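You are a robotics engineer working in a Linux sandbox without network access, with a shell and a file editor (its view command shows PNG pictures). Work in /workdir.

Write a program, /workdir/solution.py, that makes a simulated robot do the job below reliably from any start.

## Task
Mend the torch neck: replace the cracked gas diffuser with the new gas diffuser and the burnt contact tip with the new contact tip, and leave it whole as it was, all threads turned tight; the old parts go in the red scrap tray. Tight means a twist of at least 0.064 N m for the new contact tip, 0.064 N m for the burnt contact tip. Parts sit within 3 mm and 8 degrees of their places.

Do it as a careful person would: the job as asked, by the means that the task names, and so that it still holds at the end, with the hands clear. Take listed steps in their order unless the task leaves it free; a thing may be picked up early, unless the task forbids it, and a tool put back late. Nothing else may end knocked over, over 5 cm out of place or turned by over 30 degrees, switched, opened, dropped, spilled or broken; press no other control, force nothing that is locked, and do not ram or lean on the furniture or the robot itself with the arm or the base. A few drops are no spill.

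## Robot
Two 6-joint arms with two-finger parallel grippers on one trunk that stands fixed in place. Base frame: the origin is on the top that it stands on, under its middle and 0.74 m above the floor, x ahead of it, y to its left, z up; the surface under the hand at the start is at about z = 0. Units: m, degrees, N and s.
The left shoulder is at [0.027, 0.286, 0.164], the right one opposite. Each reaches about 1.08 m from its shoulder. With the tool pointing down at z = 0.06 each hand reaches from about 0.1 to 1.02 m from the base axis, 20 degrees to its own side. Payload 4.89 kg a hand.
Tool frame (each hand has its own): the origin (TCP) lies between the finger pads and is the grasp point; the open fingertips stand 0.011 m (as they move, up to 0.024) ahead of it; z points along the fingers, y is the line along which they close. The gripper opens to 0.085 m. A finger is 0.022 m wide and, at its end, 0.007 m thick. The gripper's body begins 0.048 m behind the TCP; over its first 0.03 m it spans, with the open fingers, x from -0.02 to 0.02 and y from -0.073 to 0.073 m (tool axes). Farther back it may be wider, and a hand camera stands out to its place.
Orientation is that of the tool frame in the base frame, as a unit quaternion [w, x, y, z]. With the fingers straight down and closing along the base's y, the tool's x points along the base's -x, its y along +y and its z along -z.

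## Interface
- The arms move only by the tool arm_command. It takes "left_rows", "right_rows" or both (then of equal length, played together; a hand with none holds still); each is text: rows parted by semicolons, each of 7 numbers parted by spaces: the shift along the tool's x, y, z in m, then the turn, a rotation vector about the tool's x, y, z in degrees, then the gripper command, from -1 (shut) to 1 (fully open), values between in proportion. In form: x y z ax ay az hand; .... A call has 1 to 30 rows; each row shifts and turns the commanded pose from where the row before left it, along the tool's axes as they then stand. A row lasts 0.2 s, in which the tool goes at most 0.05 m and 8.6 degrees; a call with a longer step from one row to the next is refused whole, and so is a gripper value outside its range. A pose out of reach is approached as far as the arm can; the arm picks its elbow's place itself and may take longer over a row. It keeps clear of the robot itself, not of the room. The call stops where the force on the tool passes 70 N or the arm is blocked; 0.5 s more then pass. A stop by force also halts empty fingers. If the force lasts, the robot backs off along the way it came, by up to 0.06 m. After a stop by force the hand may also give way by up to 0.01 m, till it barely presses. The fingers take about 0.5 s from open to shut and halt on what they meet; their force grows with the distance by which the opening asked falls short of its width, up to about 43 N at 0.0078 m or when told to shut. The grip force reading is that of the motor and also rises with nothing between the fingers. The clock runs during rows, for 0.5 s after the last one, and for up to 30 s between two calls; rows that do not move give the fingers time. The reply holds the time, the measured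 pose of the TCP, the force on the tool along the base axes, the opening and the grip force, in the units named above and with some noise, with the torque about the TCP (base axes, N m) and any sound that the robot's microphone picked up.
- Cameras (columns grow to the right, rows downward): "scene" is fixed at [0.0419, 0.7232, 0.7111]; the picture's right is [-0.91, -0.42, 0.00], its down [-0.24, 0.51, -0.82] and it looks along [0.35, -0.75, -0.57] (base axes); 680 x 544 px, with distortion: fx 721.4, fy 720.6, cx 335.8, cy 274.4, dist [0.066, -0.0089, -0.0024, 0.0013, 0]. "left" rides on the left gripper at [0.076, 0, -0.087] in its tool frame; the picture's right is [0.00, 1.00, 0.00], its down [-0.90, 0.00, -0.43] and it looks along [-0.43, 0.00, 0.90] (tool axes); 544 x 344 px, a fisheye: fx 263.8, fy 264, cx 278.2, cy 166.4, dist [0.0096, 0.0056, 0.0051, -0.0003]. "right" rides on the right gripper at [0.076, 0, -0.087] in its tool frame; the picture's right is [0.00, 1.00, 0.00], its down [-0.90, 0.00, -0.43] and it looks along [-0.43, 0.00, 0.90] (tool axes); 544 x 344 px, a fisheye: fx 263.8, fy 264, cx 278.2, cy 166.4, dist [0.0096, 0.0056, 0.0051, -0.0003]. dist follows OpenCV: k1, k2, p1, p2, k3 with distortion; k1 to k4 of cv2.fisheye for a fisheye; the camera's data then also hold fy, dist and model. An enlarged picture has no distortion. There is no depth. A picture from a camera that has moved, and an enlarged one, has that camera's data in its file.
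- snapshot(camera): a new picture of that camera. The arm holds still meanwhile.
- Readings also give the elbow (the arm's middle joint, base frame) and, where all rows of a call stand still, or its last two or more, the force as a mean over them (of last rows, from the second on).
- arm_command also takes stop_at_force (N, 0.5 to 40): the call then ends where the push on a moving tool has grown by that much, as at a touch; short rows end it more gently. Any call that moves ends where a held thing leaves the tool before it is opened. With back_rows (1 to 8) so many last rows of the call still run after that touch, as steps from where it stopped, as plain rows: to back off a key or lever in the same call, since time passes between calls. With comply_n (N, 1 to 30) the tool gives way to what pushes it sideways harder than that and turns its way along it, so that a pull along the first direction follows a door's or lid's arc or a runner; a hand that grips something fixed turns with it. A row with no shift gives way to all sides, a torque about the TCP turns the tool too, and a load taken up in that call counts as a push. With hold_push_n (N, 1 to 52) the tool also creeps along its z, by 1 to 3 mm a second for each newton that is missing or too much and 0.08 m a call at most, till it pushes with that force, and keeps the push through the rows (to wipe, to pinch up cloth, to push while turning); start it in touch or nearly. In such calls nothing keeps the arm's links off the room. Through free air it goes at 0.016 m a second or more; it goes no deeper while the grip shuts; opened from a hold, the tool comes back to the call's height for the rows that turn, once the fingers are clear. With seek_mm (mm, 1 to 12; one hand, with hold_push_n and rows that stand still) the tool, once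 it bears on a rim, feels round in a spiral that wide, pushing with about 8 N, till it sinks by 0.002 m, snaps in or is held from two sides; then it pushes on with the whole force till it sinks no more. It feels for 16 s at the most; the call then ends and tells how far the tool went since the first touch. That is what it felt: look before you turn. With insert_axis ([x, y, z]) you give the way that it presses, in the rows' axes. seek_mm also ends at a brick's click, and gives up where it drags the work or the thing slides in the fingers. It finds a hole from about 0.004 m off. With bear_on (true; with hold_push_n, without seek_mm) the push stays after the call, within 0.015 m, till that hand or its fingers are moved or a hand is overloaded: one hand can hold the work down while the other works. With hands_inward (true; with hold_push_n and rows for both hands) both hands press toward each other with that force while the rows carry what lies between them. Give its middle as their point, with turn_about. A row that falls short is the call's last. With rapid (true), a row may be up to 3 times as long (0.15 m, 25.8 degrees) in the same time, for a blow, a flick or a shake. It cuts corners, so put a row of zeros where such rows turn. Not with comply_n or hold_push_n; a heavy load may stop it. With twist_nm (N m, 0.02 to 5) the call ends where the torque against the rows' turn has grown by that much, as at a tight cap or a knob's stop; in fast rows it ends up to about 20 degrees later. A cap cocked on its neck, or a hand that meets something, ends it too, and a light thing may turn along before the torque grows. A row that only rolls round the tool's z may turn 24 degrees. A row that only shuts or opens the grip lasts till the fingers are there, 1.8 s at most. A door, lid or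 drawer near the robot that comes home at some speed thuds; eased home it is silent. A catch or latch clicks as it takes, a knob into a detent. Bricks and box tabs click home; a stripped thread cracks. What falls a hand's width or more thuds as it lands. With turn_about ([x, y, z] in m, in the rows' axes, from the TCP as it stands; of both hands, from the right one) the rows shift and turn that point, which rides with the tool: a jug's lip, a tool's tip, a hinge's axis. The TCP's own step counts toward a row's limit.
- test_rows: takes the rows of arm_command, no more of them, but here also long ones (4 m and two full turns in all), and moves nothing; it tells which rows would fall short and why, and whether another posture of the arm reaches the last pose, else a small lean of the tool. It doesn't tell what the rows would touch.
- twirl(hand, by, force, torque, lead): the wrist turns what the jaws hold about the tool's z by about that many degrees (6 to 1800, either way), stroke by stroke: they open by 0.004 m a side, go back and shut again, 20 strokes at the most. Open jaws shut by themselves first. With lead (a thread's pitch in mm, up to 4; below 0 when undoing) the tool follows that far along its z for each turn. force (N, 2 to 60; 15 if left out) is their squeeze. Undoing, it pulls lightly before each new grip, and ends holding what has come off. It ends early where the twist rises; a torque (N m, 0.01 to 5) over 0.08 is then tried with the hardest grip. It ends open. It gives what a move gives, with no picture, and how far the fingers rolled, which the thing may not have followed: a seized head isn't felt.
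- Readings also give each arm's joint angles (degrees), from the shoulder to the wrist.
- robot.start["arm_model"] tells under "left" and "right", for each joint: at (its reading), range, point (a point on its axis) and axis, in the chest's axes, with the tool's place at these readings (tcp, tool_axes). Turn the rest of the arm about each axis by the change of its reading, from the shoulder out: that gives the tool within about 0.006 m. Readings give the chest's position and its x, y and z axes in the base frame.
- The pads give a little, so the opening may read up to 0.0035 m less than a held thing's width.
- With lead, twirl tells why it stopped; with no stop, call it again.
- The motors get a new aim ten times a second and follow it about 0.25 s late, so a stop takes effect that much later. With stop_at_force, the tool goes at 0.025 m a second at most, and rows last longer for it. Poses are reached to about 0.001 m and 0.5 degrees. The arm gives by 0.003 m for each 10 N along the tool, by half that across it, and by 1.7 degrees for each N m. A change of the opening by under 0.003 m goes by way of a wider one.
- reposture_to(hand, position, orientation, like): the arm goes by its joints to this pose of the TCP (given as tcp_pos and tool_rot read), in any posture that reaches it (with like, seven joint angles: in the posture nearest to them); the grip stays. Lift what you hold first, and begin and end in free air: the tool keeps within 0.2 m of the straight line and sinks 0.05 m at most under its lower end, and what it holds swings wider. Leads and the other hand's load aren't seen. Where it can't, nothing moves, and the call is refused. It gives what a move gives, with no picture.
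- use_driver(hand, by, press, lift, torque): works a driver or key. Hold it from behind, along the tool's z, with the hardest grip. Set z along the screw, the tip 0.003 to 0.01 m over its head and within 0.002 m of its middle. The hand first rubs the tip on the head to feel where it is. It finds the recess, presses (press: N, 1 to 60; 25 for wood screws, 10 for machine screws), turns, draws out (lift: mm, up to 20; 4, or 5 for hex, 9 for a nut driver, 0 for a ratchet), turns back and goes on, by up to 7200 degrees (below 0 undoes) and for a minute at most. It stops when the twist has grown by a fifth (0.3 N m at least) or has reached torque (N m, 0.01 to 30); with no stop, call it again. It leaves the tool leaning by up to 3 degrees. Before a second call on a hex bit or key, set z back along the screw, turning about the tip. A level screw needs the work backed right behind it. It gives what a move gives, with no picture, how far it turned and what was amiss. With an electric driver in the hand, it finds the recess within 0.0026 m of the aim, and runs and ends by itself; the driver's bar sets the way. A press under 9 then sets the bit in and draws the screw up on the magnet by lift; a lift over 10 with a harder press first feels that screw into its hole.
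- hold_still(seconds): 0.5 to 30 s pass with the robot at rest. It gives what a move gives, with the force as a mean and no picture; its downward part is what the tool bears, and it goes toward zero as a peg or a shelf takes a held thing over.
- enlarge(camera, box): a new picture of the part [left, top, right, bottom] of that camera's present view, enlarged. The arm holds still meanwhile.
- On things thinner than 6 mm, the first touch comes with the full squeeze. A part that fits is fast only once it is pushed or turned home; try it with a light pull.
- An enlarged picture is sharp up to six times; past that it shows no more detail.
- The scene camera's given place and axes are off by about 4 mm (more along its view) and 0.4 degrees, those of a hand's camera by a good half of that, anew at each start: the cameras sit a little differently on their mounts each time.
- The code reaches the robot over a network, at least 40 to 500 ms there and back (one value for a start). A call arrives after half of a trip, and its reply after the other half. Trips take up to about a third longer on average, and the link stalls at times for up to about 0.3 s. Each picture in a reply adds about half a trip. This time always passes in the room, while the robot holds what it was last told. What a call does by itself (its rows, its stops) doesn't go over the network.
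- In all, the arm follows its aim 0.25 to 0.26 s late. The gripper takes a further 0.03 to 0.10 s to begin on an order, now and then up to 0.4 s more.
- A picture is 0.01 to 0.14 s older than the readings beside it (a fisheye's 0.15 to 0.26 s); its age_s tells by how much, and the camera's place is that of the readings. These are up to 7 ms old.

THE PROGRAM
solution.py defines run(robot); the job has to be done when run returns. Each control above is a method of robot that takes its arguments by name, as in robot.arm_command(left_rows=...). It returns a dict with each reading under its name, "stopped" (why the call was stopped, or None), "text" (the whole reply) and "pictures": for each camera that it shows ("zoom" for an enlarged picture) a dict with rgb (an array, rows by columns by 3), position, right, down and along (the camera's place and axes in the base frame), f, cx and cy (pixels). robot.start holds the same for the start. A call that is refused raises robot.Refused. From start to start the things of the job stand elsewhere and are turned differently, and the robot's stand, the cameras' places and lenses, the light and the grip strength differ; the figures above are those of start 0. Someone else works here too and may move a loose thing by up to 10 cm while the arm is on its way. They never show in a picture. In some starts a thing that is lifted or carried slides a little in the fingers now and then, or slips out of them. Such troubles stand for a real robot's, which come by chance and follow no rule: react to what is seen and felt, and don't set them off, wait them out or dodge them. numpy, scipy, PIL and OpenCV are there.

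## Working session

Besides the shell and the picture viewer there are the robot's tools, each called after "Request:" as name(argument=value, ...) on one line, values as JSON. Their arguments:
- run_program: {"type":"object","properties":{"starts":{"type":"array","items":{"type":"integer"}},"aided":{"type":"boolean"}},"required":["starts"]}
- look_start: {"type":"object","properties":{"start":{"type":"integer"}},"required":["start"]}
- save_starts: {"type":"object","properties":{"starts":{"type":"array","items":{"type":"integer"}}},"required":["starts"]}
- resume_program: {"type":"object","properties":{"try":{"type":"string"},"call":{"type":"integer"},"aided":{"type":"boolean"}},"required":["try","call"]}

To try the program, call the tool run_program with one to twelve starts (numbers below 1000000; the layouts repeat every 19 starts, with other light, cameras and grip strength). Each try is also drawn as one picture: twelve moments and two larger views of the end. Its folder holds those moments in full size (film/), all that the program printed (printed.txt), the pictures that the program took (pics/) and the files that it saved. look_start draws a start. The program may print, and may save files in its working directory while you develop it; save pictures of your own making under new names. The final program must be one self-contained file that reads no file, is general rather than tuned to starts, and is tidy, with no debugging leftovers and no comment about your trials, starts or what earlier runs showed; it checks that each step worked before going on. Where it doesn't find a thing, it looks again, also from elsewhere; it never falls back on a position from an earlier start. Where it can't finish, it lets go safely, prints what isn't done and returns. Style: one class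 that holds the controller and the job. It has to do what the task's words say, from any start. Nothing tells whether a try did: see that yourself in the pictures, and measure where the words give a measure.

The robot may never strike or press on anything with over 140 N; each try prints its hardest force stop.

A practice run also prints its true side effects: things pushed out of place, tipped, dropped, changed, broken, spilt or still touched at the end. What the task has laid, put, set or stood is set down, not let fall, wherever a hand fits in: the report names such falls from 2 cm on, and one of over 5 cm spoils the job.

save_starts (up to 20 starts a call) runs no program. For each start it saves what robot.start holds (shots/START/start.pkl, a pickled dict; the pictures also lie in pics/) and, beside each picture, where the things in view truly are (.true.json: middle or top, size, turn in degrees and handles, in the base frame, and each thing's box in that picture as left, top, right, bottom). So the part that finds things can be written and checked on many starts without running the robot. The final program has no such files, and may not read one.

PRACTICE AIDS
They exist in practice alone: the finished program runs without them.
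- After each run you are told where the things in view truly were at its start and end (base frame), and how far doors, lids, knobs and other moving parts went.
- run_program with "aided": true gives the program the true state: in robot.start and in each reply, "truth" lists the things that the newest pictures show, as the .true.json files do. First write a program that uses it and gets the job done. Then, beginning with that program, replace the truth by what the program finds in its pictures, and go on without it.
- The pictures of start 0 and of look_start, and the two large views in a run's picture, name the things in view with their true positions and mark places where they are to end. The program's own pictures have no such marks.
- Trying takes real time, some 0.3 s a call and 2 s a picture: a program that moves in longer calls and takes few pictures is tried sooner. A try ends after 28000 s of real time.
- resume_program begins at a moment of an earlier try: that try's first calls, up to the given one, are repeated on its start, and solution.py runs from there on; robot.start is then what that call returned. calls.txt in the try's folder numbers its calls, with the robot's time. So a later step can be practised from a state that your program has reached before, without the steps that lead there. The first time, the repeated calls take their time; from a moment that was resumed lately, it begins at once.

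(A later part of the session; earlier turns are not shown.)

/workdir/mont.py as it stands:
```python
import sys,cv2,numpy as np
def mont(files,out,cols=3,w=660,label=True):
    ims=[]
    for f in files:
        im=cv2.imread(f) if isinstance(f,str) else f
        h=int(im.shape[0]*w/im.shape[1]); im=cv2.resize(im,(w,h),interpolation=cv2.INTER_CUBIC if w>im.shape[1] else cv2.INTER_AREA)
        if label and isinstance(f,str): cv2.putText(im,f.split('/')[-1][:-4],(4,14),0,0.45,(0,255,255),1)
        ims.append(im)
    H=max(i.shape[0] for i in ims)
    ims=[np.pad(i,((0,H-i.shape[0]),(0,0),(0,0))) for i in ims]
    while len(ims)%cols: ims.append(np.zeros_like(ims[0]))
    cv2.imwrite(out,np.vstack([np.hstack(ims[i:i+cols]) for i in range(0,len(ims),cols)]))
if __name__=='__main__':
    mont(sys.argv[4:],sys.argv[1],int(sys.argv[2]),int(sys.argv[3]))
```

View /workdir/pics/a.png

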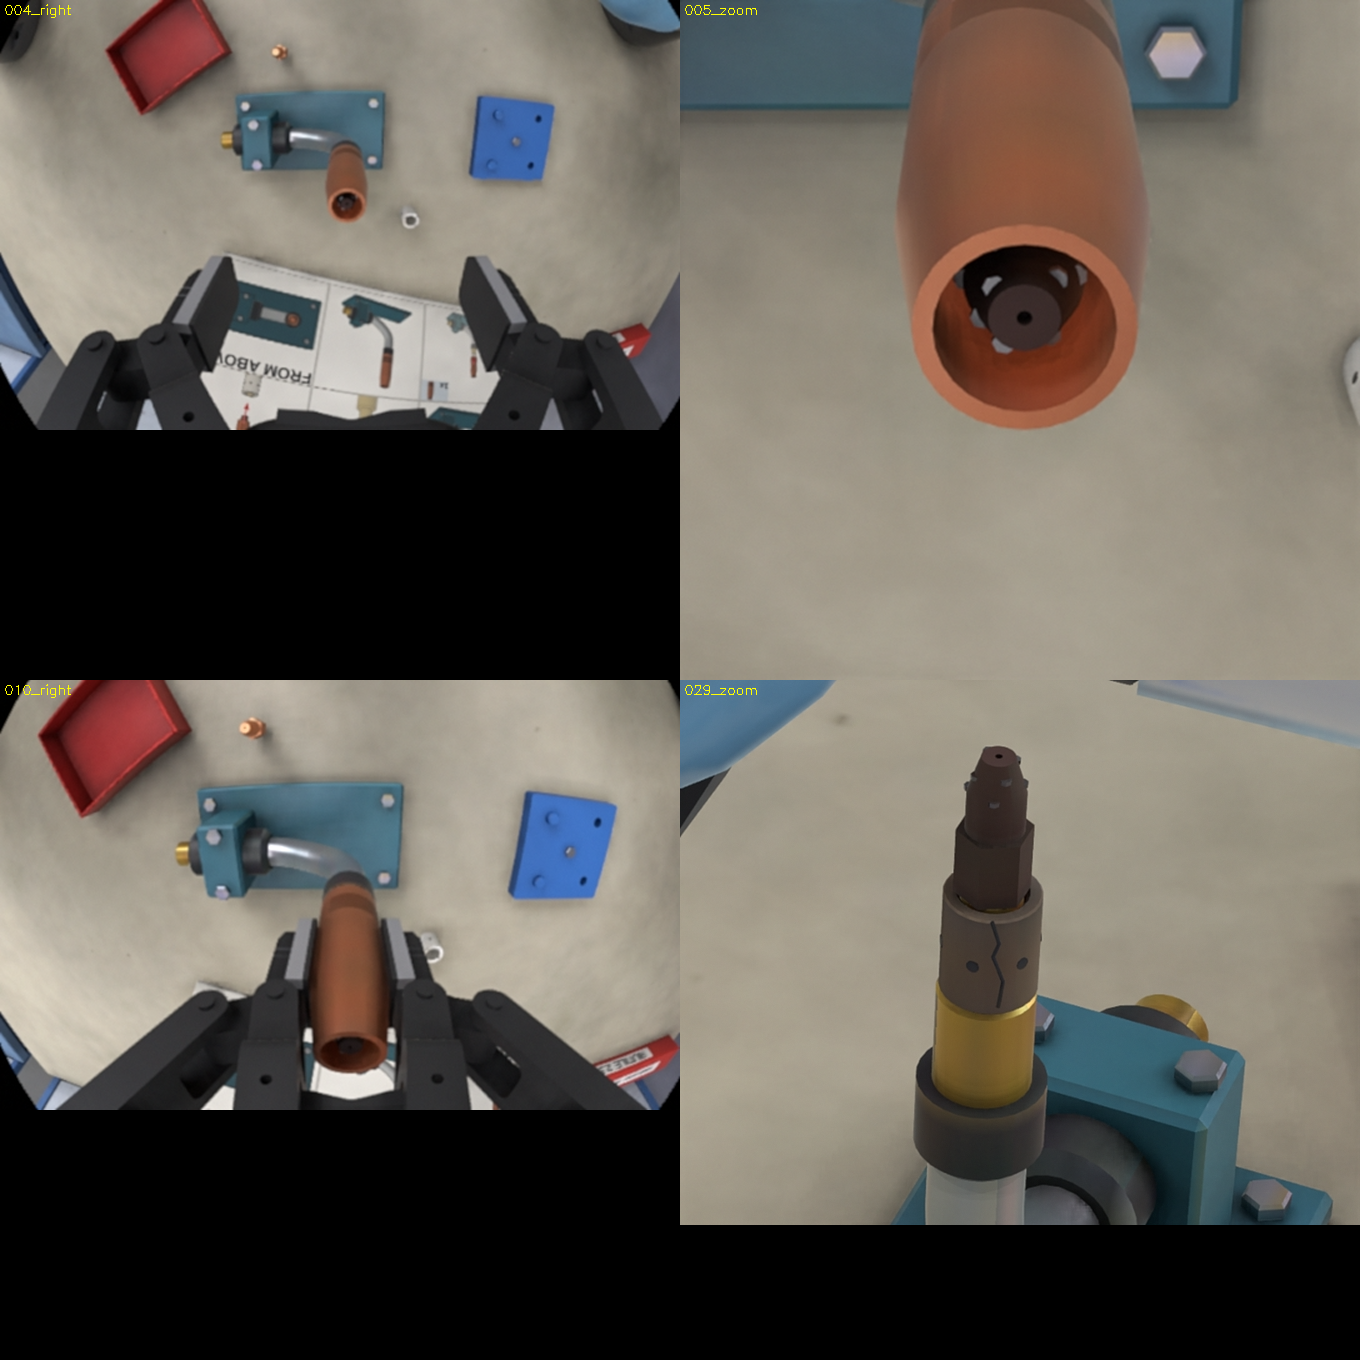

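```bash
cd /workdir; cat > lib0.py <<'E'
import numpy as np, time, pickle
from scipy.spatial.transform import Rotation as Rot
np.set_printoptions(precision=4,suppress=True,linewidth=200)
def down(yaw):
    "tool down; yaw=0: camera toward the robot"
    return Rot.from_euler('z',yaw,degrees=True).as_matrix()@np.diag([-1.,1,-1])
def f1(v,n=1): return '['+' '.join('%.*f'%(n,x) for x in v)+']'
class B:
    def __init__(s,robot):
        s.r=robot; s.st=robot.start; s.g={h:s.st[h+'_gripper_width']/0.0425-1 for h in('left','right')}
        s.g={h:(-1 if s.st[h+'_finger_force']>8 else min(1,max(-1,v))) for h,v in s.g.items()}
        s.n=0; s.cmd={h:s.pose(h) for h in s.g}; s.quiet=False
    def call(s,name,**k):
        o=getattr(s.r,name)(**k); s.n+=1
        if 'left_tcp_pos' in o: s.st=o
        return o
    def pose(s,h):
        q=s.st[h+'_tool_rot']; return np.array(s.st[h+'_tcp_pos']),Rot.from_quat([*q[1:],q[0]]).as_matrix()
    def sync(s,h): s.cmd[h]=s.pose(h)
    def rows(s,h,p1,R1,g,step=0.045,turn=8.):
        p,R=s.cmd[h]; p1=np.array(p1,float); R1=R if R1 is None else R1
        rv=Rot.from_matrix(R.T@R1).as_rotvec()
        n=int(max(1,np.ceil(np.linalg.norm(p1-p)/step),np.ceil(np.degrees(np.linalg.norm(rv))/turn)))
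        out=[]
        for i in range(n):
            Ri=R@Rot.from_rotvec(rv*i/n).as_matrix()
            out.append([*(Ri.T@(p1-p)/n),*np.degrees(rv/n),g])
        s.cmd[h]=(p1,R1)
        return out
    def txt(s,rows): return ';'.join(' '.join('%.6f'%v for v in r) for r in rows)
    def move(s,h,p,R=None,g=None,step=0.045,turn=8.,wait=0,**k):
        if g is not None: s.g[h]=g
        rows=s.rows(h,p,R,s.g[h],step,turn)+[[0]*6+[s.g[h]]]*wait
        for i in range(0,len(rows),30):
            o=s.call('arm_command',**{h+'_rows':s.txt(rows[i:i+30])},**k)
            if o['stopped']: break
        s.show(h,'move',o)
        if o['stopped']: s.sync(h)
        return o
    def grip(s,h,g):
        s.g[h]=g
        o=s.call('arm_command',**{h+'_rows':s.txt([[0]*6+[g]])}); s.show(h,'grip',o); return o
    def still(s,h,t=0.5):
        o=s.call('hold_still',seconds=t); s.show(h,'still',o); return o
    def show(s,h,tag,o):
        if s.quiet: return
        P,R=s.pose(h); p,Rc=s.cmd[h]
        print(s.n,tag,h[0],o.get('time_s'),f1(P*1000),'err',f1((P-p)*1000),f1(Rot.from_matrix(R@Rc.T).as_rotvec(degrees=True)),'yaw %.0f'%np.degrees(np.arctan2(-R[1,0],-R[0,0])),'F',f1(o[h+'_force']),'T',f1(o[h+'_wrist_torque'],2),'w',o[h+'_gripper_width'],o[h+'_finger_force'],o['stopped'] or '')
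        extra=[l for l in o['text'].split('\n') if not l.startswith(('time_s','left_','right_','chest')) and 'joints allow' not in l]
        if extra: print('     ',extra,[k for k in o if k not in ('stopped','text','time_s','truth','pictures') and not k.startswith(('left_','right_','chest'))])
    def truth(s,o=None,show=()):
        o=o or s.st
        T={t['name']:t for t in o.get('truth',[])}
        for n,t in T.items():
            if any(k in n for k in show): print('      T',n,t.get('centre'),'yaw',t.get('yaw'),'tilt',t.get('tilt'),t.get('foot_top_z'))
        return T
    def proj(s,c,P):
        d=np.array(P)-c['position']; x,y,z=d@c['right'],d@c['down'],d@c['along']
        if c.get('model')=='fisheye':
            r=np.hypot(x,y); th=np.arctan2(r,z); k=c['dist']; td=th*(1+k[0]*th**2+k[1]*th**4+k[2]*th**6+k[3]*th**8)
            return c['cx']+c['f']*td*x/r,c['cy']+c['fy']*td*y/r
        return c['cx']+c['f']*x/z,c['cy']+c['f']*y/z
    def cam(s,h):
        if h=='scene':
            if not hasattr(s,'sc'): s.sc=s.r.start.get('pictures',{}).get('scene') or s.call('snapshot',camera='scene')['pictures']['scene']
            return s.sc
        c=dict(f=263.8,fy=264,cx=278.2,cy=166.4,dist=[0,0,0,0],model='fisheye')
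        p,R=s.pose(h); c['position']=p+R@[0.076,0,-0.087]; c['right']=R@[0,1,0]; c['down']=R@[-.903,0,-.43]; c['along']=R@[-.43,0,.903]
        return c
    def zoom(s,h,P,half=45,c=None):
        u,v=s.proj(c or s.cam(h),P); a=0.8 if h=='scene' else 1
        o=s.call('enlarge',camera=h,box=[int(u-half),int(v-half*a),int(u+half),int(v+half*a)])
        return o
E
cat > e2.py <<'E'
def run(robot):
    b=B(robot); x,y=0.275,0.05
    b.move('left',[0.3,0.33,0.3],down(0))
    b.move('right',[x,y,0.26],down(0))
    for i in range(4): b.still('right')
    b.still('right',3)
    for i in range(3): b.move('right',[x,y,0.26],down(0))
    for i in range(1,7): b.move('right',[x+0.0004*i,y,0.26],down(0))
    for i in range(5,-1,-1): b.move('right',[x+0.0004*i,y,0.26],down(0))
    b.move('right',[x,y,0.22],down(0),step=0.005)
    b.still('right')
    b.move('right',[x,y,0.26],down(0),step=0.005,wait=3)
    for yaw in (45,90,0,-90,-180,0):
        b.move('right',[x,y,0.26],down(yaw+0.01),turn=20)
        b.still('right',1)
    b.move('right',[x,y-0.2,0.26],down(0),wait=3)
    b.move('right',[x,y,0.26],down(0),wait=3)
    b.move('right',[x+0.1,y,0.36],down(0),wait=3)
    b.move('right',[x,y,0.26],down(0),wait=3)
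    for i in range(3):
        c=b.call('snapshot',camera='right')['pictures']['right']; p,R=b.pose('right'); print(R.T@(c['position']-p),R.T@c['along'],R.T@c['right'],c['position'],c['along'])
E
cat lib0.py e2.py > solution.py
```

```text
(no output)
```

Request:
run_program(starts=[0])

```text
start 0: the program ran to its end; ended at 58 s after 44 calls; force stops 0; side effects: none; picture: runs/004_start0/film.png
truly, at the start (base frame, m): new gas diffuser middle [0.372, 0.123, 0.011], turned 70.0 degrees; new contact tip middle [0.192, -0.014, 0.019], turned -63.0 degrees; gas nozzle middle [0.275, 0.05, 0.152], turned -90.0 degrees; burnt contact tip middle [0.275, 0.05, 0.169], turned -90.0 degrees; red scrap tray top [0.175, -0.141, 0.004], turned -63.0 degrees; leaflet middle [0.576, 0.067, 0.133], turned -107.0 degrees
truly, at the end (base frame, m): new gas diffuser middle [0.372, 0.123, 0.011], turned 70.0 degrees; new contact tip middle [0.192, -0.014, 0.019], turned -63.0 degrees; gas nozzle middle [0.275, 0.05, 0.152], turned -90.0 degrees; burnt contact tip middle [0.275, 0.05, 0.169], turned -90.0 degrees; red scrap tray top [0.175, -0.141, 0.004], turned -63.0 degrees; red scrap tray middle [0.175, -0.141, 0.013], turned -63.0 degrees; leaflet middle [0.576, 0.067, 0.133], turned -107.0 degrees
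-0.3 0.7] T [-0.01 0.01 0.01] w 0.0852 0.0 
28 move r 33.9 [275.1 50.6 260.0] err [0.1 0.6 0.0] [-0.0 0.2 0.2] yaw 90 F [-0.1 -0.1 -0.4] T [0.02 0.03 -0.02] w 0.0852 0.1 
29 still r 35.5 [275.1 50.6 260.0] err [0.1 0.6 0.0] [-0.0 0.2 -0.2] yaw 90 F [-0.1 0.0 -0.7] T [0.05 0.00 0.01] w 0.0852 0.1 
30 move r 37.1 [275.0 50.5 260.7] err [0.0 0.5 0.7] [-0.1 -0.1 -0.4] yaw -0 F [0.0 -0.4 -0.4] T [0.00 0.01 0.04] w 0.0852 0.0 
31 still r 38.6 [275.0 50.5 260.7] err [0.0 0.5 0.7] [0.0 -0.1 -0.0] yaw -0 F [0.1 0.4 0.0] T [-0.01 -0.02 0.02] w 0.0852 0.0 
32 move r 40.4 [275.0 50.5 260.2] err [0.0 0.5 0.2] [-0.1 0.1 -0.1] yaw -90 F [-0.6 -0.3 0.6] T [0.00 -0.02 0.00] w 0.0852 0.0 
33 still r 42.0 [275.0 50.5 260.4] err [0.0 0.5 0.4] [-0.1 0.1 -0.0] yaw -90 F [0.5 0.7 0.1] T [-0.01 -0.01 0.01] w 0.0852 0.1 
34 move r 43.2 [277.2 48.4 260.1] err [2.2 -1.6 0.1] [0.6 0.2 54.4] yaw -126 F [0.8 -0.6 -0.2] T [-0.03 0.02 -0.01] w 0.0852 0.0 
      ['right hand out of reach, approached as far as the arm can: row 3 (row 3: joint 6 at its end (1 is at the shoulder); short by 0.002 m and 19.0 degrees)'] ['right hand out of reach, approached as far as the arm can', "right joints allow a turn about the tool's z of"]
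35 still r 44.8 [277.0 48.4 260.1] err [2.0 -1.6 0.1] [0.6 0.2 54.5] yaw -125 F [-0.7 0.7 -0.2] T [0.01 -0.01 0.03] w 0.0852 0.0 
36 move r 47.1 [276.3 48.9 259.7] err [1.3 -1.1 -0.3] [0.4 0.2 54.8] yaw 55 F [0.7 0.4 0.0] T [0.01 0.02 -0.01] w 0.0852 0.0 
37 still r 48.7 [276.3 48.9 259.7] err [1.3 -1.1 -0.3] [0.4 0.2 54.5] yaw 55 F [0.1 -0.6 1.3] T [0.01 -0.02 0.00] w 0.0852 0.0 
38 move r 50.9 [438.2 -65.6 258.3] err [163.2 84.4 -1.7] [0.4 0.2 54.5] yaw 55 F [-0.9 0.0 -1.0] T [-0.02 0.02 -0.01] w 0.0852 0.1 
39 move r 53.0 [278.7 48.4 258.8] err [3.7 -1.6 -1.2] [0.4 0.2 54.5] yaw 55 F [-0.2 -0.6 0.9] T [0.01 0.01 0.02] w 0.0852 0.0 
40 move r 55.0 [335.6 131.0 361.1] err [-39.4 81.0 1.1] [0.4 0.2 54.5] yaw 55 F [0.1 -0.7 -0.1] T [-0.03 0.02 0.00] w 0.0852 0.1 
41 move r 57.0 [278.9 49.9 261.6] err [3.9 -0.1 1.6] [0.4 0.2 54.5] yaw 55 F [0.6 0.2 0.2] T [0.00 -0.02 0.02] w 0.0852 0.1 
[ 0.0764 -0.0001 -0.0878] [-0.4289 -0.0002  0.9034] [-0.0004  1.     -0.    ] [ 0.2352 -0.0127  0.3495] [ 0.2435  0.3523 -0.9037]
[ 0.0764 -0.0002 -0.0878] [-0.4289 -0.0002  0.9034] [-0.0003  0.9999 -0.    ] [ 0.2353 -0.0127  0.3495] [ 0.2435  0.3523 -0.9037]
[ 0.0764 -0.0002 -0.0878] [-0.4289 -0.0002  0.9034] [-0.0003  0.9999 -0.    ] [ 0.2353 -0.0127  0.3495] [ 0.2435  0.3523 -0.9037]
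```

```bash
cd /workdir; cut -c1-85 $(ls -d runs/* | tail -1)/printed.txt; tail -3  $(ls -d runs/* | tail -1)/printed.txt
```

```text
1 move l 1.8 [299.9 330.7 298.8] err [-0.1 0.7 -1.2] [-0.2 -0.1 0.0] yaw 0 F [-0.4 -0
2 move r 4.0 [273.6 51.0 260.6] err [-1.4 1.0 0.6] [-0.3 -0.1 0.0] yaw 0 F [-0.5 0.8 
3 still r 5.1 [273.7 51.3 260.7] err [-1.3 1.3 0.7] [0.0 0.0 0.0] yaw -0 F [-0.7 -0.8
4 still r 6.1 [273.7 51.3 260.6] err [-1.3 1.3 0.6] [0.0 0.0 0.0] yaw -0 F [-0.2 0.6 
5 still r 7.2 [273.7 51.3 260.6] err [-1.3 1.3 0.6] [0.0 0.0 0.0] yaw -0 F [0.2 1.2 0
6 still r 8.3 [273.7 51.3 260.6] err [-1.3 1.3 0.6] [0.0 0.0 0.0] yaw -0 F [-0.5 -0.2
7 still r 11.8 [273.7 51.3 260.6] err [-1.3 1.3 0.6] [0.0 0.0 0.0] yaw -0 F [0.1 0.0 
8 move r 12.6 [273.7 51.3 260.6] err [-1.3 1.3 0.6] [0.0 0.0 0.0] yaw -0 F [0.4 0.8 0
9 move r 13.4 [273.7 51.3 260.6] err [-1.3 1.3 0.6] [0.0 0.0 0.0] yaw -0 F [-1.0 -0.6
10 move r 14.2 [273.7 51.3 260.6] err [-1.3 1.3 0.6] [0.0 0.0 0.0] yaw -0 F [-0.3 -0.
11 move r 15.0 [275.0 50.8 260.5] err [-0.4 0.8 0.5] [0.0 0.0 0.0] yaw -0 F [0.1 0.3 
12 move r 15.7 [274.9 50.9 260.5] err [-0.9 0.9 0.5] [0.0 0.0 0.0] yaw -0 F [0.0 -0.9
13 move r 16.5 [276.0 51.2 259.6] err [-0.2 1.2 -0.4] [0.0 0.0 0.0] yaw -0 F [-0.6 -1
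14 move r 17.3 [277.1 51.1 260.1] err [0.5 1.1 0.1] [0.0 0.0 0.0] yaw -0 F [0.1 -0.4 
15 move r 18.1 [277.0 51.1 260.2] err [0.0 1.1 0.2] [0.0 0.0 0.0] yaw -0 F [-0.6 -0.4
16 move r 18.8 [277.0 51.1 260.2] err [-0.4 1.1 0.2] [0.0 0.0 0.0] yaw -0 F [-0.2 -0.
17 move r 19.6 [277.0 51.1 260.2] err [0.0 1.1 0.2] [0.0 0.0 0.0] yaw -0 F [-0.1 0.1 
18 move r 20.4 [277.0 51.1 260.2] err [0.4 1.1 0.2] [0.0 0.0 0.0] yaw -0 F [0.1 -0.4 
19 move r 21.2 [275.9 50.6 260.0] err [-0.3 0.6 0.0] [0.0 0.0 0.0] yaw -0 F [0.2 0.4 
20 move r 21.9 [275.4 51.6 259.9] err [-0.4 1.6 -0.1] [0.0 0.0 0.0] yaw -0 F [0.6 0.3
21 move r 22.7 [274.9 51.0 260.1] err [-0.5 1.0 0.1] [0.0 0.0 0.0] yaw -0 F [0.5 -0.2
22 move r 23.5 [274.9 51.0 260.0] err [-0.1 1.0 0.0] [0.0 0.0 0.0] yaw -0 F [0.5 -0.4
23 move r 25.9 [276.0 49.9 220.3] err [1.0 -0.1 0.3] [0.0 0.0 0.0] yaw -0 F [-0.1 0.7
24 still r 27.0 [276.0 49.9 220.3] err [1.0 -0.1 0.3] [0.0 0.0 0.0] yaw -0 F [0.4 0.3
25 move r 29.9 [274.7 50.3 260.2] err [-0.3 0.3 0.2] [0.0 0.0 0.0] yaw -0 F [-0.1 -0.
26 move r 31.1 [275.2 50.6 260.1] err [0.2 0.6 0.1] [0.1 0.0 0.4] yaw 45 F [0.8 -1.2 
27 still r 32.7 [275.2 50.6 260.1] err [0.2 0.6 0.1] [0.0 0.0 0.2] yaw 45 F [0.2 -0.3
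28 move r 33.9 [275.1 50.6 260.0] err [0.1 0.6 0.0] [-0.0 0.2 0.2] yaw 90 F [-0.1 -0.
29 still r 35.5 [275.1 50.6 260.0] err [0.1 0.6 0.0] [-0.0 0.2 -0.2] yaw 90 F [-0.1 0
30 move r 37.1 [275.0 50.5 260.7] err [0.0 0.5 0.7] [-0.1 -0.1 -0.4] yaw -0 F [0.0 -0
31 still r 38.6 [275.0 50.5 260.7] err [0.0 0.5 0.7] [0.0 -0.1 -0.0] yaw -0 F [0.1 0.
32 move r 40.4 [275.0 50.5 260.2] err [0.0 0.5 0.2] [-0.1 0.1 -0.1] yaw -90 F [-0.6 -
33 still r 42.0 [275.0 50.5 260.4] err [0.0 0.5 0.4] [-0.1 0.1 -0.0] yaw -90 F [0.5 0
34 move r 43.2 [277.2 48.4 260.1] err [2.2 -1.6 0.1] [0.6 0.2 54.4] yaw -126 F [0.8 -
      ['right hand out of reach, approached as far as the arm can: row 3 (row 3: join
35 still r 44.8 [277.0 48.4 260.1] err [2.0 -1.6 0.1] [0.6 0.2 54.5] yaw -125 F [-0.7
36 move r 47.1 [276.3 48.9 259.7] err [1.3 -1.1 -0.3] [0.4 0.2 54.8] yaw 55 F [0.7 0.
37 still r 48.7 [276.3 48.9 259.7] err [1.3 -1.1 -0.3] [0.4 0.2 54.5] yaw 55 F [0.1 -
38 move r 50.9 [438.2 -65.6 258.3] err [163.2 84.4 -1.7] [0.4 0.2 54.5] yaw 55 F [-0.
39 move r 53.0 [278.7 48.4 258.8] err [3.7 -1.6 -1.2] [0.4 0.2 54.5] yaw 55 F [-0.2 -
40 move r 55.0 [335.6 131.0 361.1] err [-39.4 81.0 1.1] [0.4 0.2 54.5] yaw 55 F [0.1 
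41 move r 57.0 [278.9 49.9 261.6] err [3.9 -0.1 1.6] [0.4 0.2 54.5] yaw 55 F [0.6 0.2
[ 0.0764 -0.0001 -0.0878] [-0.4289 -0.0002  0.9034] [-0.0004  1.     -0.    ] [ 0.235
[ 0.0764 -0.0002 -0.0878] [-0.4289 -0.0002  0.9034] [-0.0003  0.9999 -0.    ] [ 0.235
[ 0.0764 -0.0002 -0.0878] [-0.4289 -0.0002  0.9034] [-0.0003  0.9999 -0.    ] [ 0.235
[ 0.0764 -0.0001 -0.0878] [-0.4289 -0.0002  0.9034] [-0.0004  1.     -0.    ] [ 0.2352 -0.0127  0.3495] [ 0.2435  0.3523 -0.9037]
[ 0.0764 -0.0002 -0.0878] [-0.4289 -0.0002  0.9034] [-0.0003  0.9999 -0.    ] [ 0.2353 -0.0127  0.3495] [ 0.2435  0.3523 -0.9037]
[ 0.0764 -0.0002 -0.0878] [-0.4289 -0.0002  0.9034] [-0.0003  0.9999 -0.    ] [ 0.2353 -0.0127  0.3495] [ 0.2435  0.3523 -0.9037]
```

```bash
cd /workdir; cat >> lib0.py <<'E'
    def settle(s,h,p,R,tol=0.0004,n=6):
        p=np.array(p,float); q=s.quiet; s.quiet=True
        for i in range(n):
            P,Rm=s.pose(h); e=p-P; a=Rot.from_matrix(R@Rm.T).as_rotvec()
            if np.linalg.norm(e[:2])<tol and abs(e[2])<2*tol and np.linalg.norm(a)<0.008: break
            s.move(h,s.cmd[h][0]+0.7*e,Rot.from_rotvec(a*(np.linalg.norm(a)>0.008)).as_matrix()@s.cmd[h][1])
        s.quiet=q; print('   settled',i,f1((s.pose(h)[0]-p)*1000))
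    def go(s,h,p,R,g=None,**k):
        s.move(h,p,R,g,**k); s.settle(h,p,R)
    def twirl(s,h,**k):
        o=s.call('twirl',hand=h,**k); s.show(h,'twirl',o); s.sync(h); return o
E
cat > e3.py <<'E'
def G(w): return w/0.0425-1
def run(robot):
    b=B(robot); x,y=0.275,0.05; h='right'; D=down(0)
    b.move('left',[0.3,0.45,0.35],D)
    b.go(h,[x,y,0.24],D,G(0.045))
    b.go(h,[x,y,0.162],D,step=0.02)
    b.grip(h,-1)
    b.move(h,[x,y,0.185],D,step=0.003)
    b.move(h,[x,y,0.26],D,step=0.015)
    b.truth(b.zoom(h,[x,y,0.26]),['nozzle'])
    b.move(h,[0.37,-0.07,0.26],D)
    b.move(h,[0.37,-0.07,0.06],D,step=0.03)
    b.move(h,[0.37,-0.07,0.04],D,step=0.002,stop_at_force=3)
    b.truth(None,['nozzle'])
    b.grip(h,G(0.045))
    b.move(h,[0.37,-0.07,0.26],D)
    b.go(h,[x,y,0.23],D,G(0.03))
    b.truth(b.zoom(h,[x,y,0.17]),['nozzle','burnt'])
    b.go(h,[x,y,0.183],D,step=0.01)
    b.zoom(h,[x,y,0.17])
    b.grip(h,-1)
    b.zoom(h,[x,y,0.17])
    for i in range(4):
        o=b.twirl(h,by=-360,lead=-1.25,force=25)
        b.truth(o,['burnt'])
        b.zoom(h,[x,y,0.17])
        if o['right_finger_force']>8: break
E
cat lib0.py e3.py > solution.py
```

```text
(no output)
```

Request:
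run_program(starts=[0], aided=true)

```text
start 0: the program ran to its end; ended at 151 s after 40 calls; force stops 0; side effects: neck tip old is still touched; picture: runs/005_start0/film.png
truly, at the start (base frame, m): new gas diffuser middle [0.372, 0.123, 0.011], turned 70.0 degrees; new contact tip middle [0.192, -0.014, 0.019], turned -63.0 degrees; gas nozzle middle [0.275, 0.05, 0.152], turned -90.0 degrees; burnt contact tip middle [0.275, 0.05, 0.169], turned -90.0 degrees; red scrap tray top [0.175, -0.141, 0.004], turned -63.0 degrees; leaflet middle [0.576, 0.067, 0.133], turned -107.0 degrees
truly, at the end (base frame, m): new gas diffuser middle [0.372, 0.123, 0.011], turned 70.0 degrees; new contact tip middle [0.192, -0.014, 0.019], turned -63.0 degrees; gas nozzle middle [0.371, -0.069, 0.039], turned -90.0 degrees; cracked gas diffuser middle [0.275, 0.05, 0.146], turned -88.0 degrees; burnt contact tip middle [0.275, 0.05, 0.179], turned -89.0 degrees; red scrap tray top [0.175, -0.141, 0.004], turned -63.0 degrees; red scrap tray middle [0.175, -0.141, 0.013], turned -63.0 degrees; leaflet middle [0.576, 0.067, 0.133], turned -107.0 degrees
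asked; the commanded pose now lies on the row's line, as far along as the tool got
      ["stopped in row 7 (right hand): the force on the tool changed by as much as was asked; the commanded pose now lies on the row's line, as far along as the tool got"] ["right joints allow a turn about the tool's z of", 'stopped in row 7 (right hand)']
      T gas nozzle [0.371, -0.069, 0.039] yaw -90.0 tilt 0 [0.0, 0.077]
19 grip r 23.7 [370.6 -69.6 49.5] err [0.0 0.0 0.0] [0.0 0.0 0.0] yaw -0 F [0.5 0.3 0.0] T [0.00 0.02 -0.01] w 0.0454 0.1 
20 move r 25.3 [368.6 -70.3 260.5] err [-1.4 -0.3 0.5] [0.2 -0.1 0.0] yaw -0 F [0.6 -0.5 -0.7] T [0.00 0.03 -0.01] w 0.0454 0.1 
21 move r 26.8 [273.2 51.7 228.7] err [-1.8 1.7 -1.3] [-0.2 -0.1 0.0] yaw 0 F [0.8 -0.5 0.5] T [0.03 0.00 -0.02] w 0.0301 0.1 
   settled 5 [-0.7 0.2 0.2]
      T gas nozzle [0.371, -0.069, 0.039] yaw -90.0 tilt 0 [0.0, 0.077]
      T burnt contact tip [0.275, 0.05, 0.169] yaw -90.0 tilt 0 [0.151, 0.188]
29 move r 33.1 [275.1 50.3 182.4] err [0.1 0.3 -0.6] [-0.1 -0.1 0.0] yaw 0 F [0.1 1.1 0.0] T [-0.03 -0.01 -0.01] w 0.0301 0.1 
   settled 0 [0.1 0.3 -0.6]
31 grip r 34.2 [275.0 49.9 182.4] err [0.0 -0.1 -0.6] [-0.1 -0.1 0.0] yaw 0 F [-0.1 -2.2 0.2] T [-0.02 0.03 0.04] w 0.0144 42.5 
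33 twirl r 57.5 [274.9 49.9 183.7] err [-0.1 -0.1 0.7] [-0.2 -0.2 179.9] yaw 180 F [-0.5 -0.1 0.6] T [-0.02 0.03 -0.03] w 0.0221 0.1 
      ['fingers rolled: -360.0', 'strokes: 3'] ['fingers rolled', 'strokes']
      T burnt contact tip [0.275, 0.05, 0.17] yaw -90.0 tilt 0 [0.152, 0.189]
35 twirl r 90.0 [274.5 50.0 184.5] err [-0.4 0.1 0.8] [0.0 0.5 -0.1] yaw 180 F [0.8 0.6 0.0] T [-0.01 0.01 0.00] w 0.0221 0.1 
      ['fingers rolled: -360.0', 'strokes: 3'] ['fingers rolled', 'strokes']
      T burnt contact tip [0.275, 0.05, 0.172] yaw -90.0 tilt 0 [0.153, 0.19]
37 twirl r 121.2 [275.1 50.1 185.5] err [0.6 0.1 1.0] [-0.3 0.2 0.0] yaw 180 F [-0.3 0.3 -0.7] T [-0.01 0.01 0.00] w 0.0221 0.0 
      ['fingers rolled: -360.0', 'strokes: 3'] ['fingers rolled', 'strokes']
      T burnt contact tip [0.275, 0.05, 0.173] yaw -89.0 tilt 0 [0.154, 0.191]
39 twirl r 151.2 [275.4 50.0 190.9] err [0.3 -0.1 5.4] [-0.2 -0.2 0.0] yaw 180 F [-0.2 -0.1 -0.3] T [-0.01 -0.02 0.01] w 0.0144 43.0 it has come off its thread and is still held
      ['fingers rolled: -360.0', 'strokes: 3', 'stopped: it has come off its thread and is still held'] ['fingers rolled', 'strokes']
      T burnt contact tip [0.275, 0.05, 0.179] yaw -89.0 tilt 0 [0.16, 0.197]
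```

```bash
cd /workdir; R=$(ls -d runs/* | tail -1); cut -c1-150 $R/printed.txt | head -18; tail -9 $R/calls.txt; python3 mont.py pics/a.png 4 420 $R/pics/*zoom.png
```

```text
1 move l 2.0 [299.1 449.3 348.4] err [-0.9 -0.7 -1.6] [-0.3 -0.2 -0.1] yaw -0 F [-0.2 -0.2 0.6] T [-0.02 0.00 0.00] w 0.0852 0.0 
2 move r 4.2 [274.1 51.0 240.4] err [-0.9 1.0 0.4] [-0.3 -0.1 0.0] yaw 0 F [-0.6 0.7 0.7] T [-0.02 -0.01 -0.04] w 0.0453 0.0 
   settled 5 [0.6 0.2 -0.3]
9 move r 10.2 [274.8 52.0 162.8] err [-0.2 2.0 0.8] [-0.1 0.0 0.0] yaw -0 F [-0.1 0.2 -0.3] T [-0.01 -0.02 0.03] w 0.0453 0.0 
   settled 2 [-0.2 -0.3 0.2]
12 grip r 13.2 [274.7 50.1 162.5] err [-0.7 1.5 0.8] [0.1 0.0 0.0] yaw -0 F [-0.8 -0.4 0.1] T [-0.05 0.00 -0.02] w 0.0249 42.7 
13 move r 15.4 [274.7 49.9 184.5] err [-0.3 -0.1 -0.5] [0.1 0.0 0.0] yaw -0 F [-0.5 -0.8 -0.8] T [-0.02 -0.01 0.02] w 0.0249 42.8 
      ['heard: pop'] ["right joints allow a turn about the tool's z of", 'heard']
14 move r 17.2 [274.0 51.2 259.5] err [-1.0 1.2 -0.5] [0.1 0.0 0.0] yaw -0 F [0.0 -0.2 -2.2] T [0.01 0.02 -0.02] w 0.0249 42.4 
      T gas nozzle [0.274, 0.051, 0.248] yaw -90.0 tilt 0 [0.21, 0.287]
16 move r 18.7 [368.8 -71.4 262.7] err [-1.2 -1.4 2.7] [0.2 0.1 0.0] yaw 0 F [0.0 -0.6 -0.5] T [0.01 0.00 -0.03] w 0.0249 43.0 
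17 move r 20.7 [369.3 -70.9 60.4] err [-0.7 -0.9 0.4] [0.2 -0.1 0.0] yaw -0 F [0.3 0.9 -1.1] T [0.00 0.00 -0.01] w 0.0249 42.8 
18 move r 22.7 [370.6 -69.6 49.5] err [0.6 0.4 9.5] [0.1 0.0 0.0] yaw -0 F [-1.5 0.1 1.2] T [-0.03 0.01 0.03] w 0.0249 42.8 stopped in row 7 (right ha
      ["stopped in row 7 (right hand): the force on the tool changed by as much as was asked; the commanded pose now lies on the row's line, as far al
      T gas nozzle [0.371, -0.069, 0.039] yaw -90.0 tilt 0 [0.0, 0.077]
19 grip r 23.7 [370.6 -69.6 49.5] err [0.0 0.0 0.0] [0.0 0.0 0.0] yaw -0 F [0.5 0.3 0.0] T [0.00 0.02 -0.01] w 0.0454 0.1 
20 move r 25.3 [368.6 -70.3 260.5] err [-1.4 -0.3 0.5] [0.2 -0.1 0.0] yaw -0 F [0.6 -0.5 -0.7] T [0.00 0.03 -0.01] w 0.0454 0.1 
21 move r 26.8 [273.2 51.7 228.7] err [-1.8 1.7 -1.3] [-0.2 -0.1 0.0] yaw 0 F [0.8 -0.5 0.5] T [0.03 0.00 -0.02] w 0.0301 0.1 
32 34.3 s enlarge
33 57.5 s twirl
34 57.6 s enlarge
35 90.0 s twirl
36 90.0 s enlarge
37 121.2 s twirl
38 121.2 s enlarge
39 151.2 s twirl
40 151.2 s enlarge
```

View /workdir/pics/a.png

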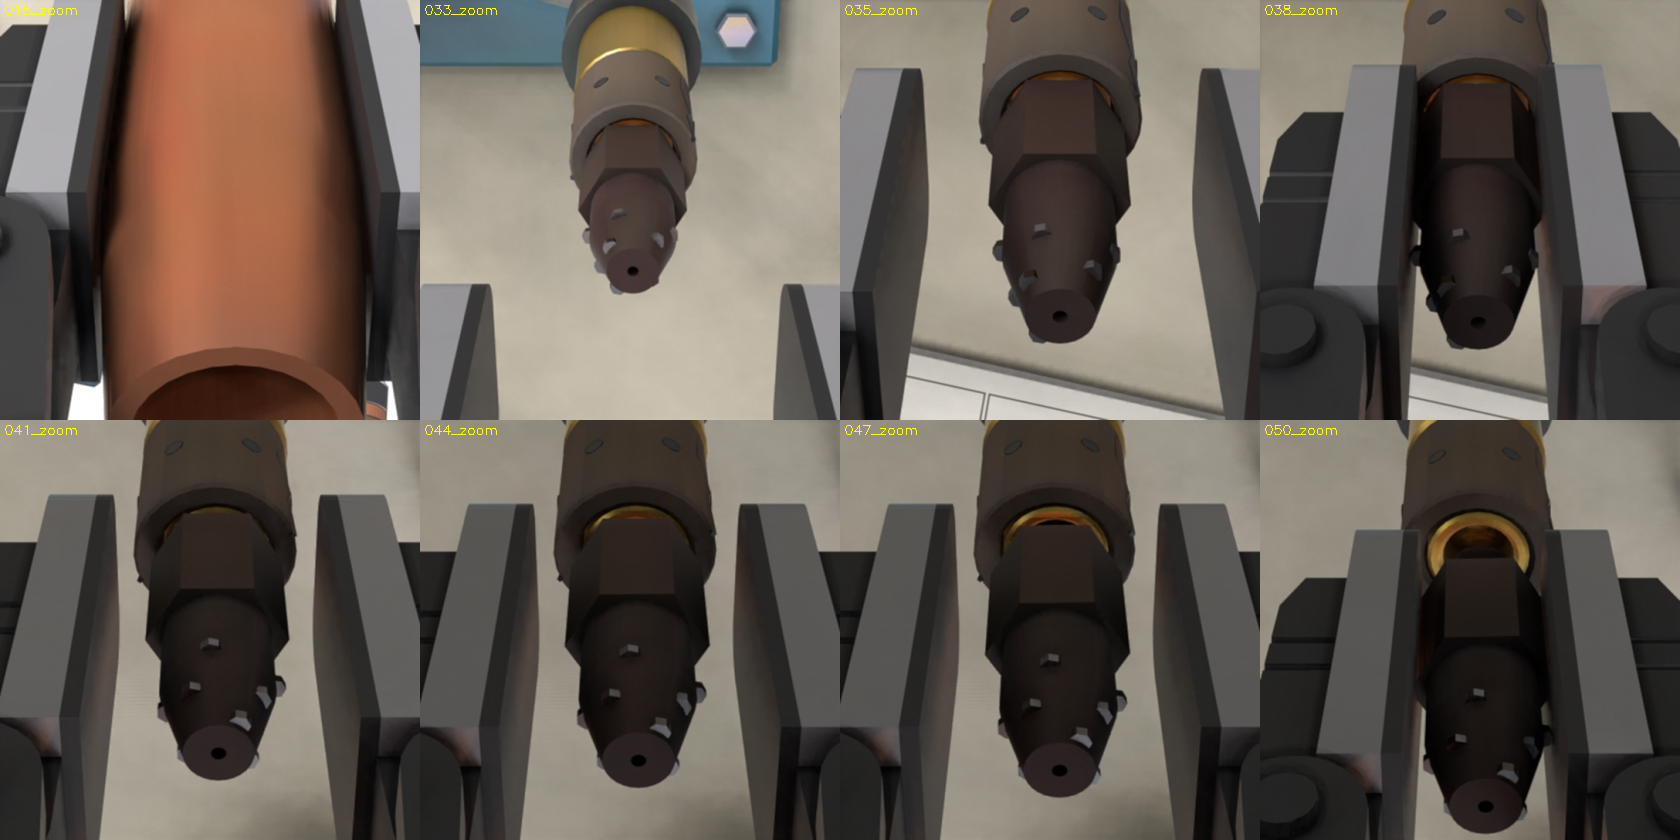

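```bash
cd /workdir; cat > e4.py <<'E'
def G(w): return w/0.0425-1
def run(robot):
    b=B(robot); x,y=0.275,0.05; h='right'; D=down(0)
    b.move(h,[x,y,0.24],None,step=0.01)
    b.move(h,[0.22,-0.06,0.24],down(90),turn=8)
    b.move(h,[0.19,-0.141,0.2],down(0))
    b.move(h,[0.19,-0.141,0.05],D)
    b.move(h,[0.19,-0.141,0.03],D,step=0.002,stop_at_force=3)
    b.grip(h,G(0.03)); b.truth(None,['burnt'])
    b.move(h,[0.19,-0.141,0.22],D)
    b.go(h,[x,y,0.21],D,G(0.035))
    b.zoom(h,[x,y,0.15])
    b.go(h,[x,y,0.163],D,step=0.01)
    b.grip(h,-1)
    for z in (0.166,0.17,0.175,0.19): b.move(h,[x,y,z],D,step=0.003)
    b.go(h,[x,y,0.21],D)
    b.truth(b.zoom(h,[x,y,0.18]),['cracked'])
    b.move(h,[0.165,-0.141,0.2],D)
    b.move(h,[0.165,-0.141,0.05],D)
    b.move(h,[0.165,-0.141,0.02],D,step=0.002,stop_at_force=3)
    b.grip(h,G(0.03)); b.truth(None,['burnt','cracked'])
    b.move(h,[0.19,-0.141,0.22],D)
    b.zoom('scene',[x,y,0.135],45)
    b.go(h,[x,y,0.19],D,G(0.035))
    b.zoom(h,[x,y,0.145])
    b.move(h,[0.372,0.123,0.2],D)
    b.go(h,[0.372,0.123,0.06],D)
    b.zoom(h,[0.372,0.123,0.011])
    b.go(h,[0.372,0.123,0.029],D,step=0.01)
    b.grip(h,-1)
    b.move(h,[0.372,0.123,0.2],D)
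    b.go(h,[x,y,0.191],D)
    b.truth(b.zoom(h,[x,y,0.168]),['new gas'])
    b.move(h,[x,y,0.158],D,step=0.002,stop_at_force=4)
    b.truth(b.zoom(h,[x,y,0.146]),['new gas'])
    b.grip(h,G(0.03))
    b.move(h,[x,y,0.22],D,step=0.02)
    b.truth(b.zoom(h,[x,y,0.146]),['new gas'])
    b.move(h,[0.192,-0.014,0.22],down(27))
    b.go(h,[0.192,-0.014,0.07],down(27))
    b.zoom(h,[0.192,-0.014,0.019])
    b.go(h,[0.192,-0.014,0.033],down(27),step=0.01)
    b.grip(h,-1)
    b.move(h,[0.192,-0.014,0.22],down(27))
    b.go(h,[x,y,0.197],D)
    b.truth(b.zoom(h,[x,y,0.175]),['new con'])
    b.move(h,[x,y,0.18],D,step=0.001,stop_at_force=3)
    b.truth(b.zoom(h,[x,y,0.175]),['new con'])
E
cat lib0.py e4.py > solution.py
```

```text
(no output)
```

Request:
resume_program(try="runs/005_start0", call=40, aided=true)

```text
start 0: the program ran to its end; ended at 240 s after 84 calls; force stops 0; side effects: neck tip is still touched; picture: runs/006_start0/film.png
truly, at the start (base frame, m): new gas diffuser middle [0.372, 0.123, 0.011], turned 70.0 degrees; new contact tip middle [0.192, -0.014, 0.019], turned -63.0 degrees; gas nozzle middle [0.275, 0.05, 0.152], turned -90.0 degrees; burnt contact tip middle [0.275, 0.05, 0.169], turned -90.0 degrees; red scrap tray top [0.175, -0.141, 0.004], turned -63.0 degrees; leaflet middle [0.576, 0.067, 0.133], turned -107.0 degrees
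truly, at the end (base frame, m): new gas diffuser middle [0.275, 0.05, 0.146], turned 70.0 degrees; new contact tip middle [0.275, 0.05, 0.174], turned -89.0 degrees; gas nozzle middle [0.37, -0.07, 0.039], turned -90.0 degrees; cracked gas diffuser middle [0.164, -0.141, 0.015], turned -91.0 degrees; burnt contact tip middle [0.192, -0.142, 0.023], turned 122.0 degrees; red scrap tray top [0.175, -0.141, 0.004], turned -63.0 degrees; red scrap tray middle [0.175, -0.141, 0.013], turned -63.0 degrees; leaflet middle [0.576, 0.067, 0.133], turned -107.0 degrees
r 221.0 [274.9 50.3 163.8] err [-0.1 0.3 5.8] [0.1 -0.2 0.2] yaw 0 F [0.0 -0.6 -0.4] T [-0.02 -0.01 -0.02] w 0.0184 43.0 stopped in row 16 (right hand): the force on the tool changed by as much as was asked; the commanded pose now lies on the row's line, as far along as the tool got
      ["stopped in row 16 (right hand): the force on the tool changed by as much as was asked; the commanded pose now lies on the row's line, as far along as the tool got"] ["right joints allow a turn about the tool's z of", 'stopped in row 16 (right hand)']
      T new gas diffuser [0.275, 0.05, 0.146] yaw 70.0 tilt 0 [0.135, 0.157]
66 grip r 222.4 [275.0 50.3 163.8] err [0.1 0.0 0.0] [0.0 0.0 0.0] yaw 0 F [1.0 0.6 0.9] T [0.02 0.01 0.00] w 0.0303 0.1 
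67 move r 223.6 [275.1 50.1 219.5] err [0.1 0.1 -0.5] [0.0 0.2 0.2] yaw 0 F [0.3 -0.3 0.3] T [0.00 0.01 0.01] w 0.0303 0.0 
      T new gas diffuser [0.275, 0.05, 0.146] yaw 70.0 tilt 0 [0.135, 0.157]
69 move r 225.1 [193.0 -13.2 219.3] err [1.0 0.8 -0.7] [0.0 0.0 0.1] yaw 27 F [0.2 -0.3 0.4] T [-0.01 0.00 0.00] w 0.0303 0.2 
70 move r 226.5 [192.3 -10.2 70.1] err [0.3 3.8 0.1] [-0.2 0.1 -0.2] yaw 27 F [0.4 -0.5 0.7] T [0.01 0.02 0.00] w 0.0303 0.1 
   settled 1 [-0.3 -0.2 0.0]
73 move r 228.7 [191.4 -13.5 33.1] err [-0.6 0.5 0.1] [-0.2 0.2 -0.2] yaw 27 F [-0.8 -0.4 1.0] T [-0.01 0.01 0.02] w 0.0303 0.0 
   settled 2 [0.0 -0.4 0.0]
76 grip r 231.5 [192.0 -14.4 32.8] err [-0.4 -0.3 -0.1] [-0.2 0.2 -0.2] yaw 27 F [-0.3 -0.2 0.2] T [0.01 0.01 0.01] w 0.014 42.9 
77 move r 233.0 [192.5 -16.8 220.2] err [0.5 -2.8 0.2] [-0.2 0.2 -0.2] yaw 27 F [0.6 -0.3 -0.3] T [0.00 0.03 0.00] w 0.014 42.8 
78 move r 234.4 [275.0 49.4 195.7] err [0.0 -0.6 -1.3] [-0.1 0.2 0.2] yaw 0 F [0.1 -0.3 -0.2] T [-0.02 -0.02 -0.02] w 0.014 43.5 
   settled 3 [-0.3 0.1 -0.3]
      T new contact tip [0.275, 0.05, 0.182] yaw -89.0 tilt 0 [0.164, 0.201]
83 move r 239.5 [274.8 50.0 188.9] err [-0.2 0.0 8.9] [0.0 0.2 0.3] yaw 0 F [-0.6 -0.1 0.3] T [0.02 0.00 0.00] w 0.014 43.2 stopped in row 10 (right hand): the force on the tool changed by as much as was asked; the commanded pose now lies on the row's line, as far along as the tool got
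      ["stopped in row 10 (right hand): the force on the tool changed by as much as was asked; the commanded pose now lies on the row's line, as far along as the tool got"] ["right joints allow a turn about the tool's z of", 'stopped in row 10 (right hand)']
      T new contact tip [0.275, 0.05, 0.174] yaw -89.0 tilt 0 [0.156, 0.193]
```

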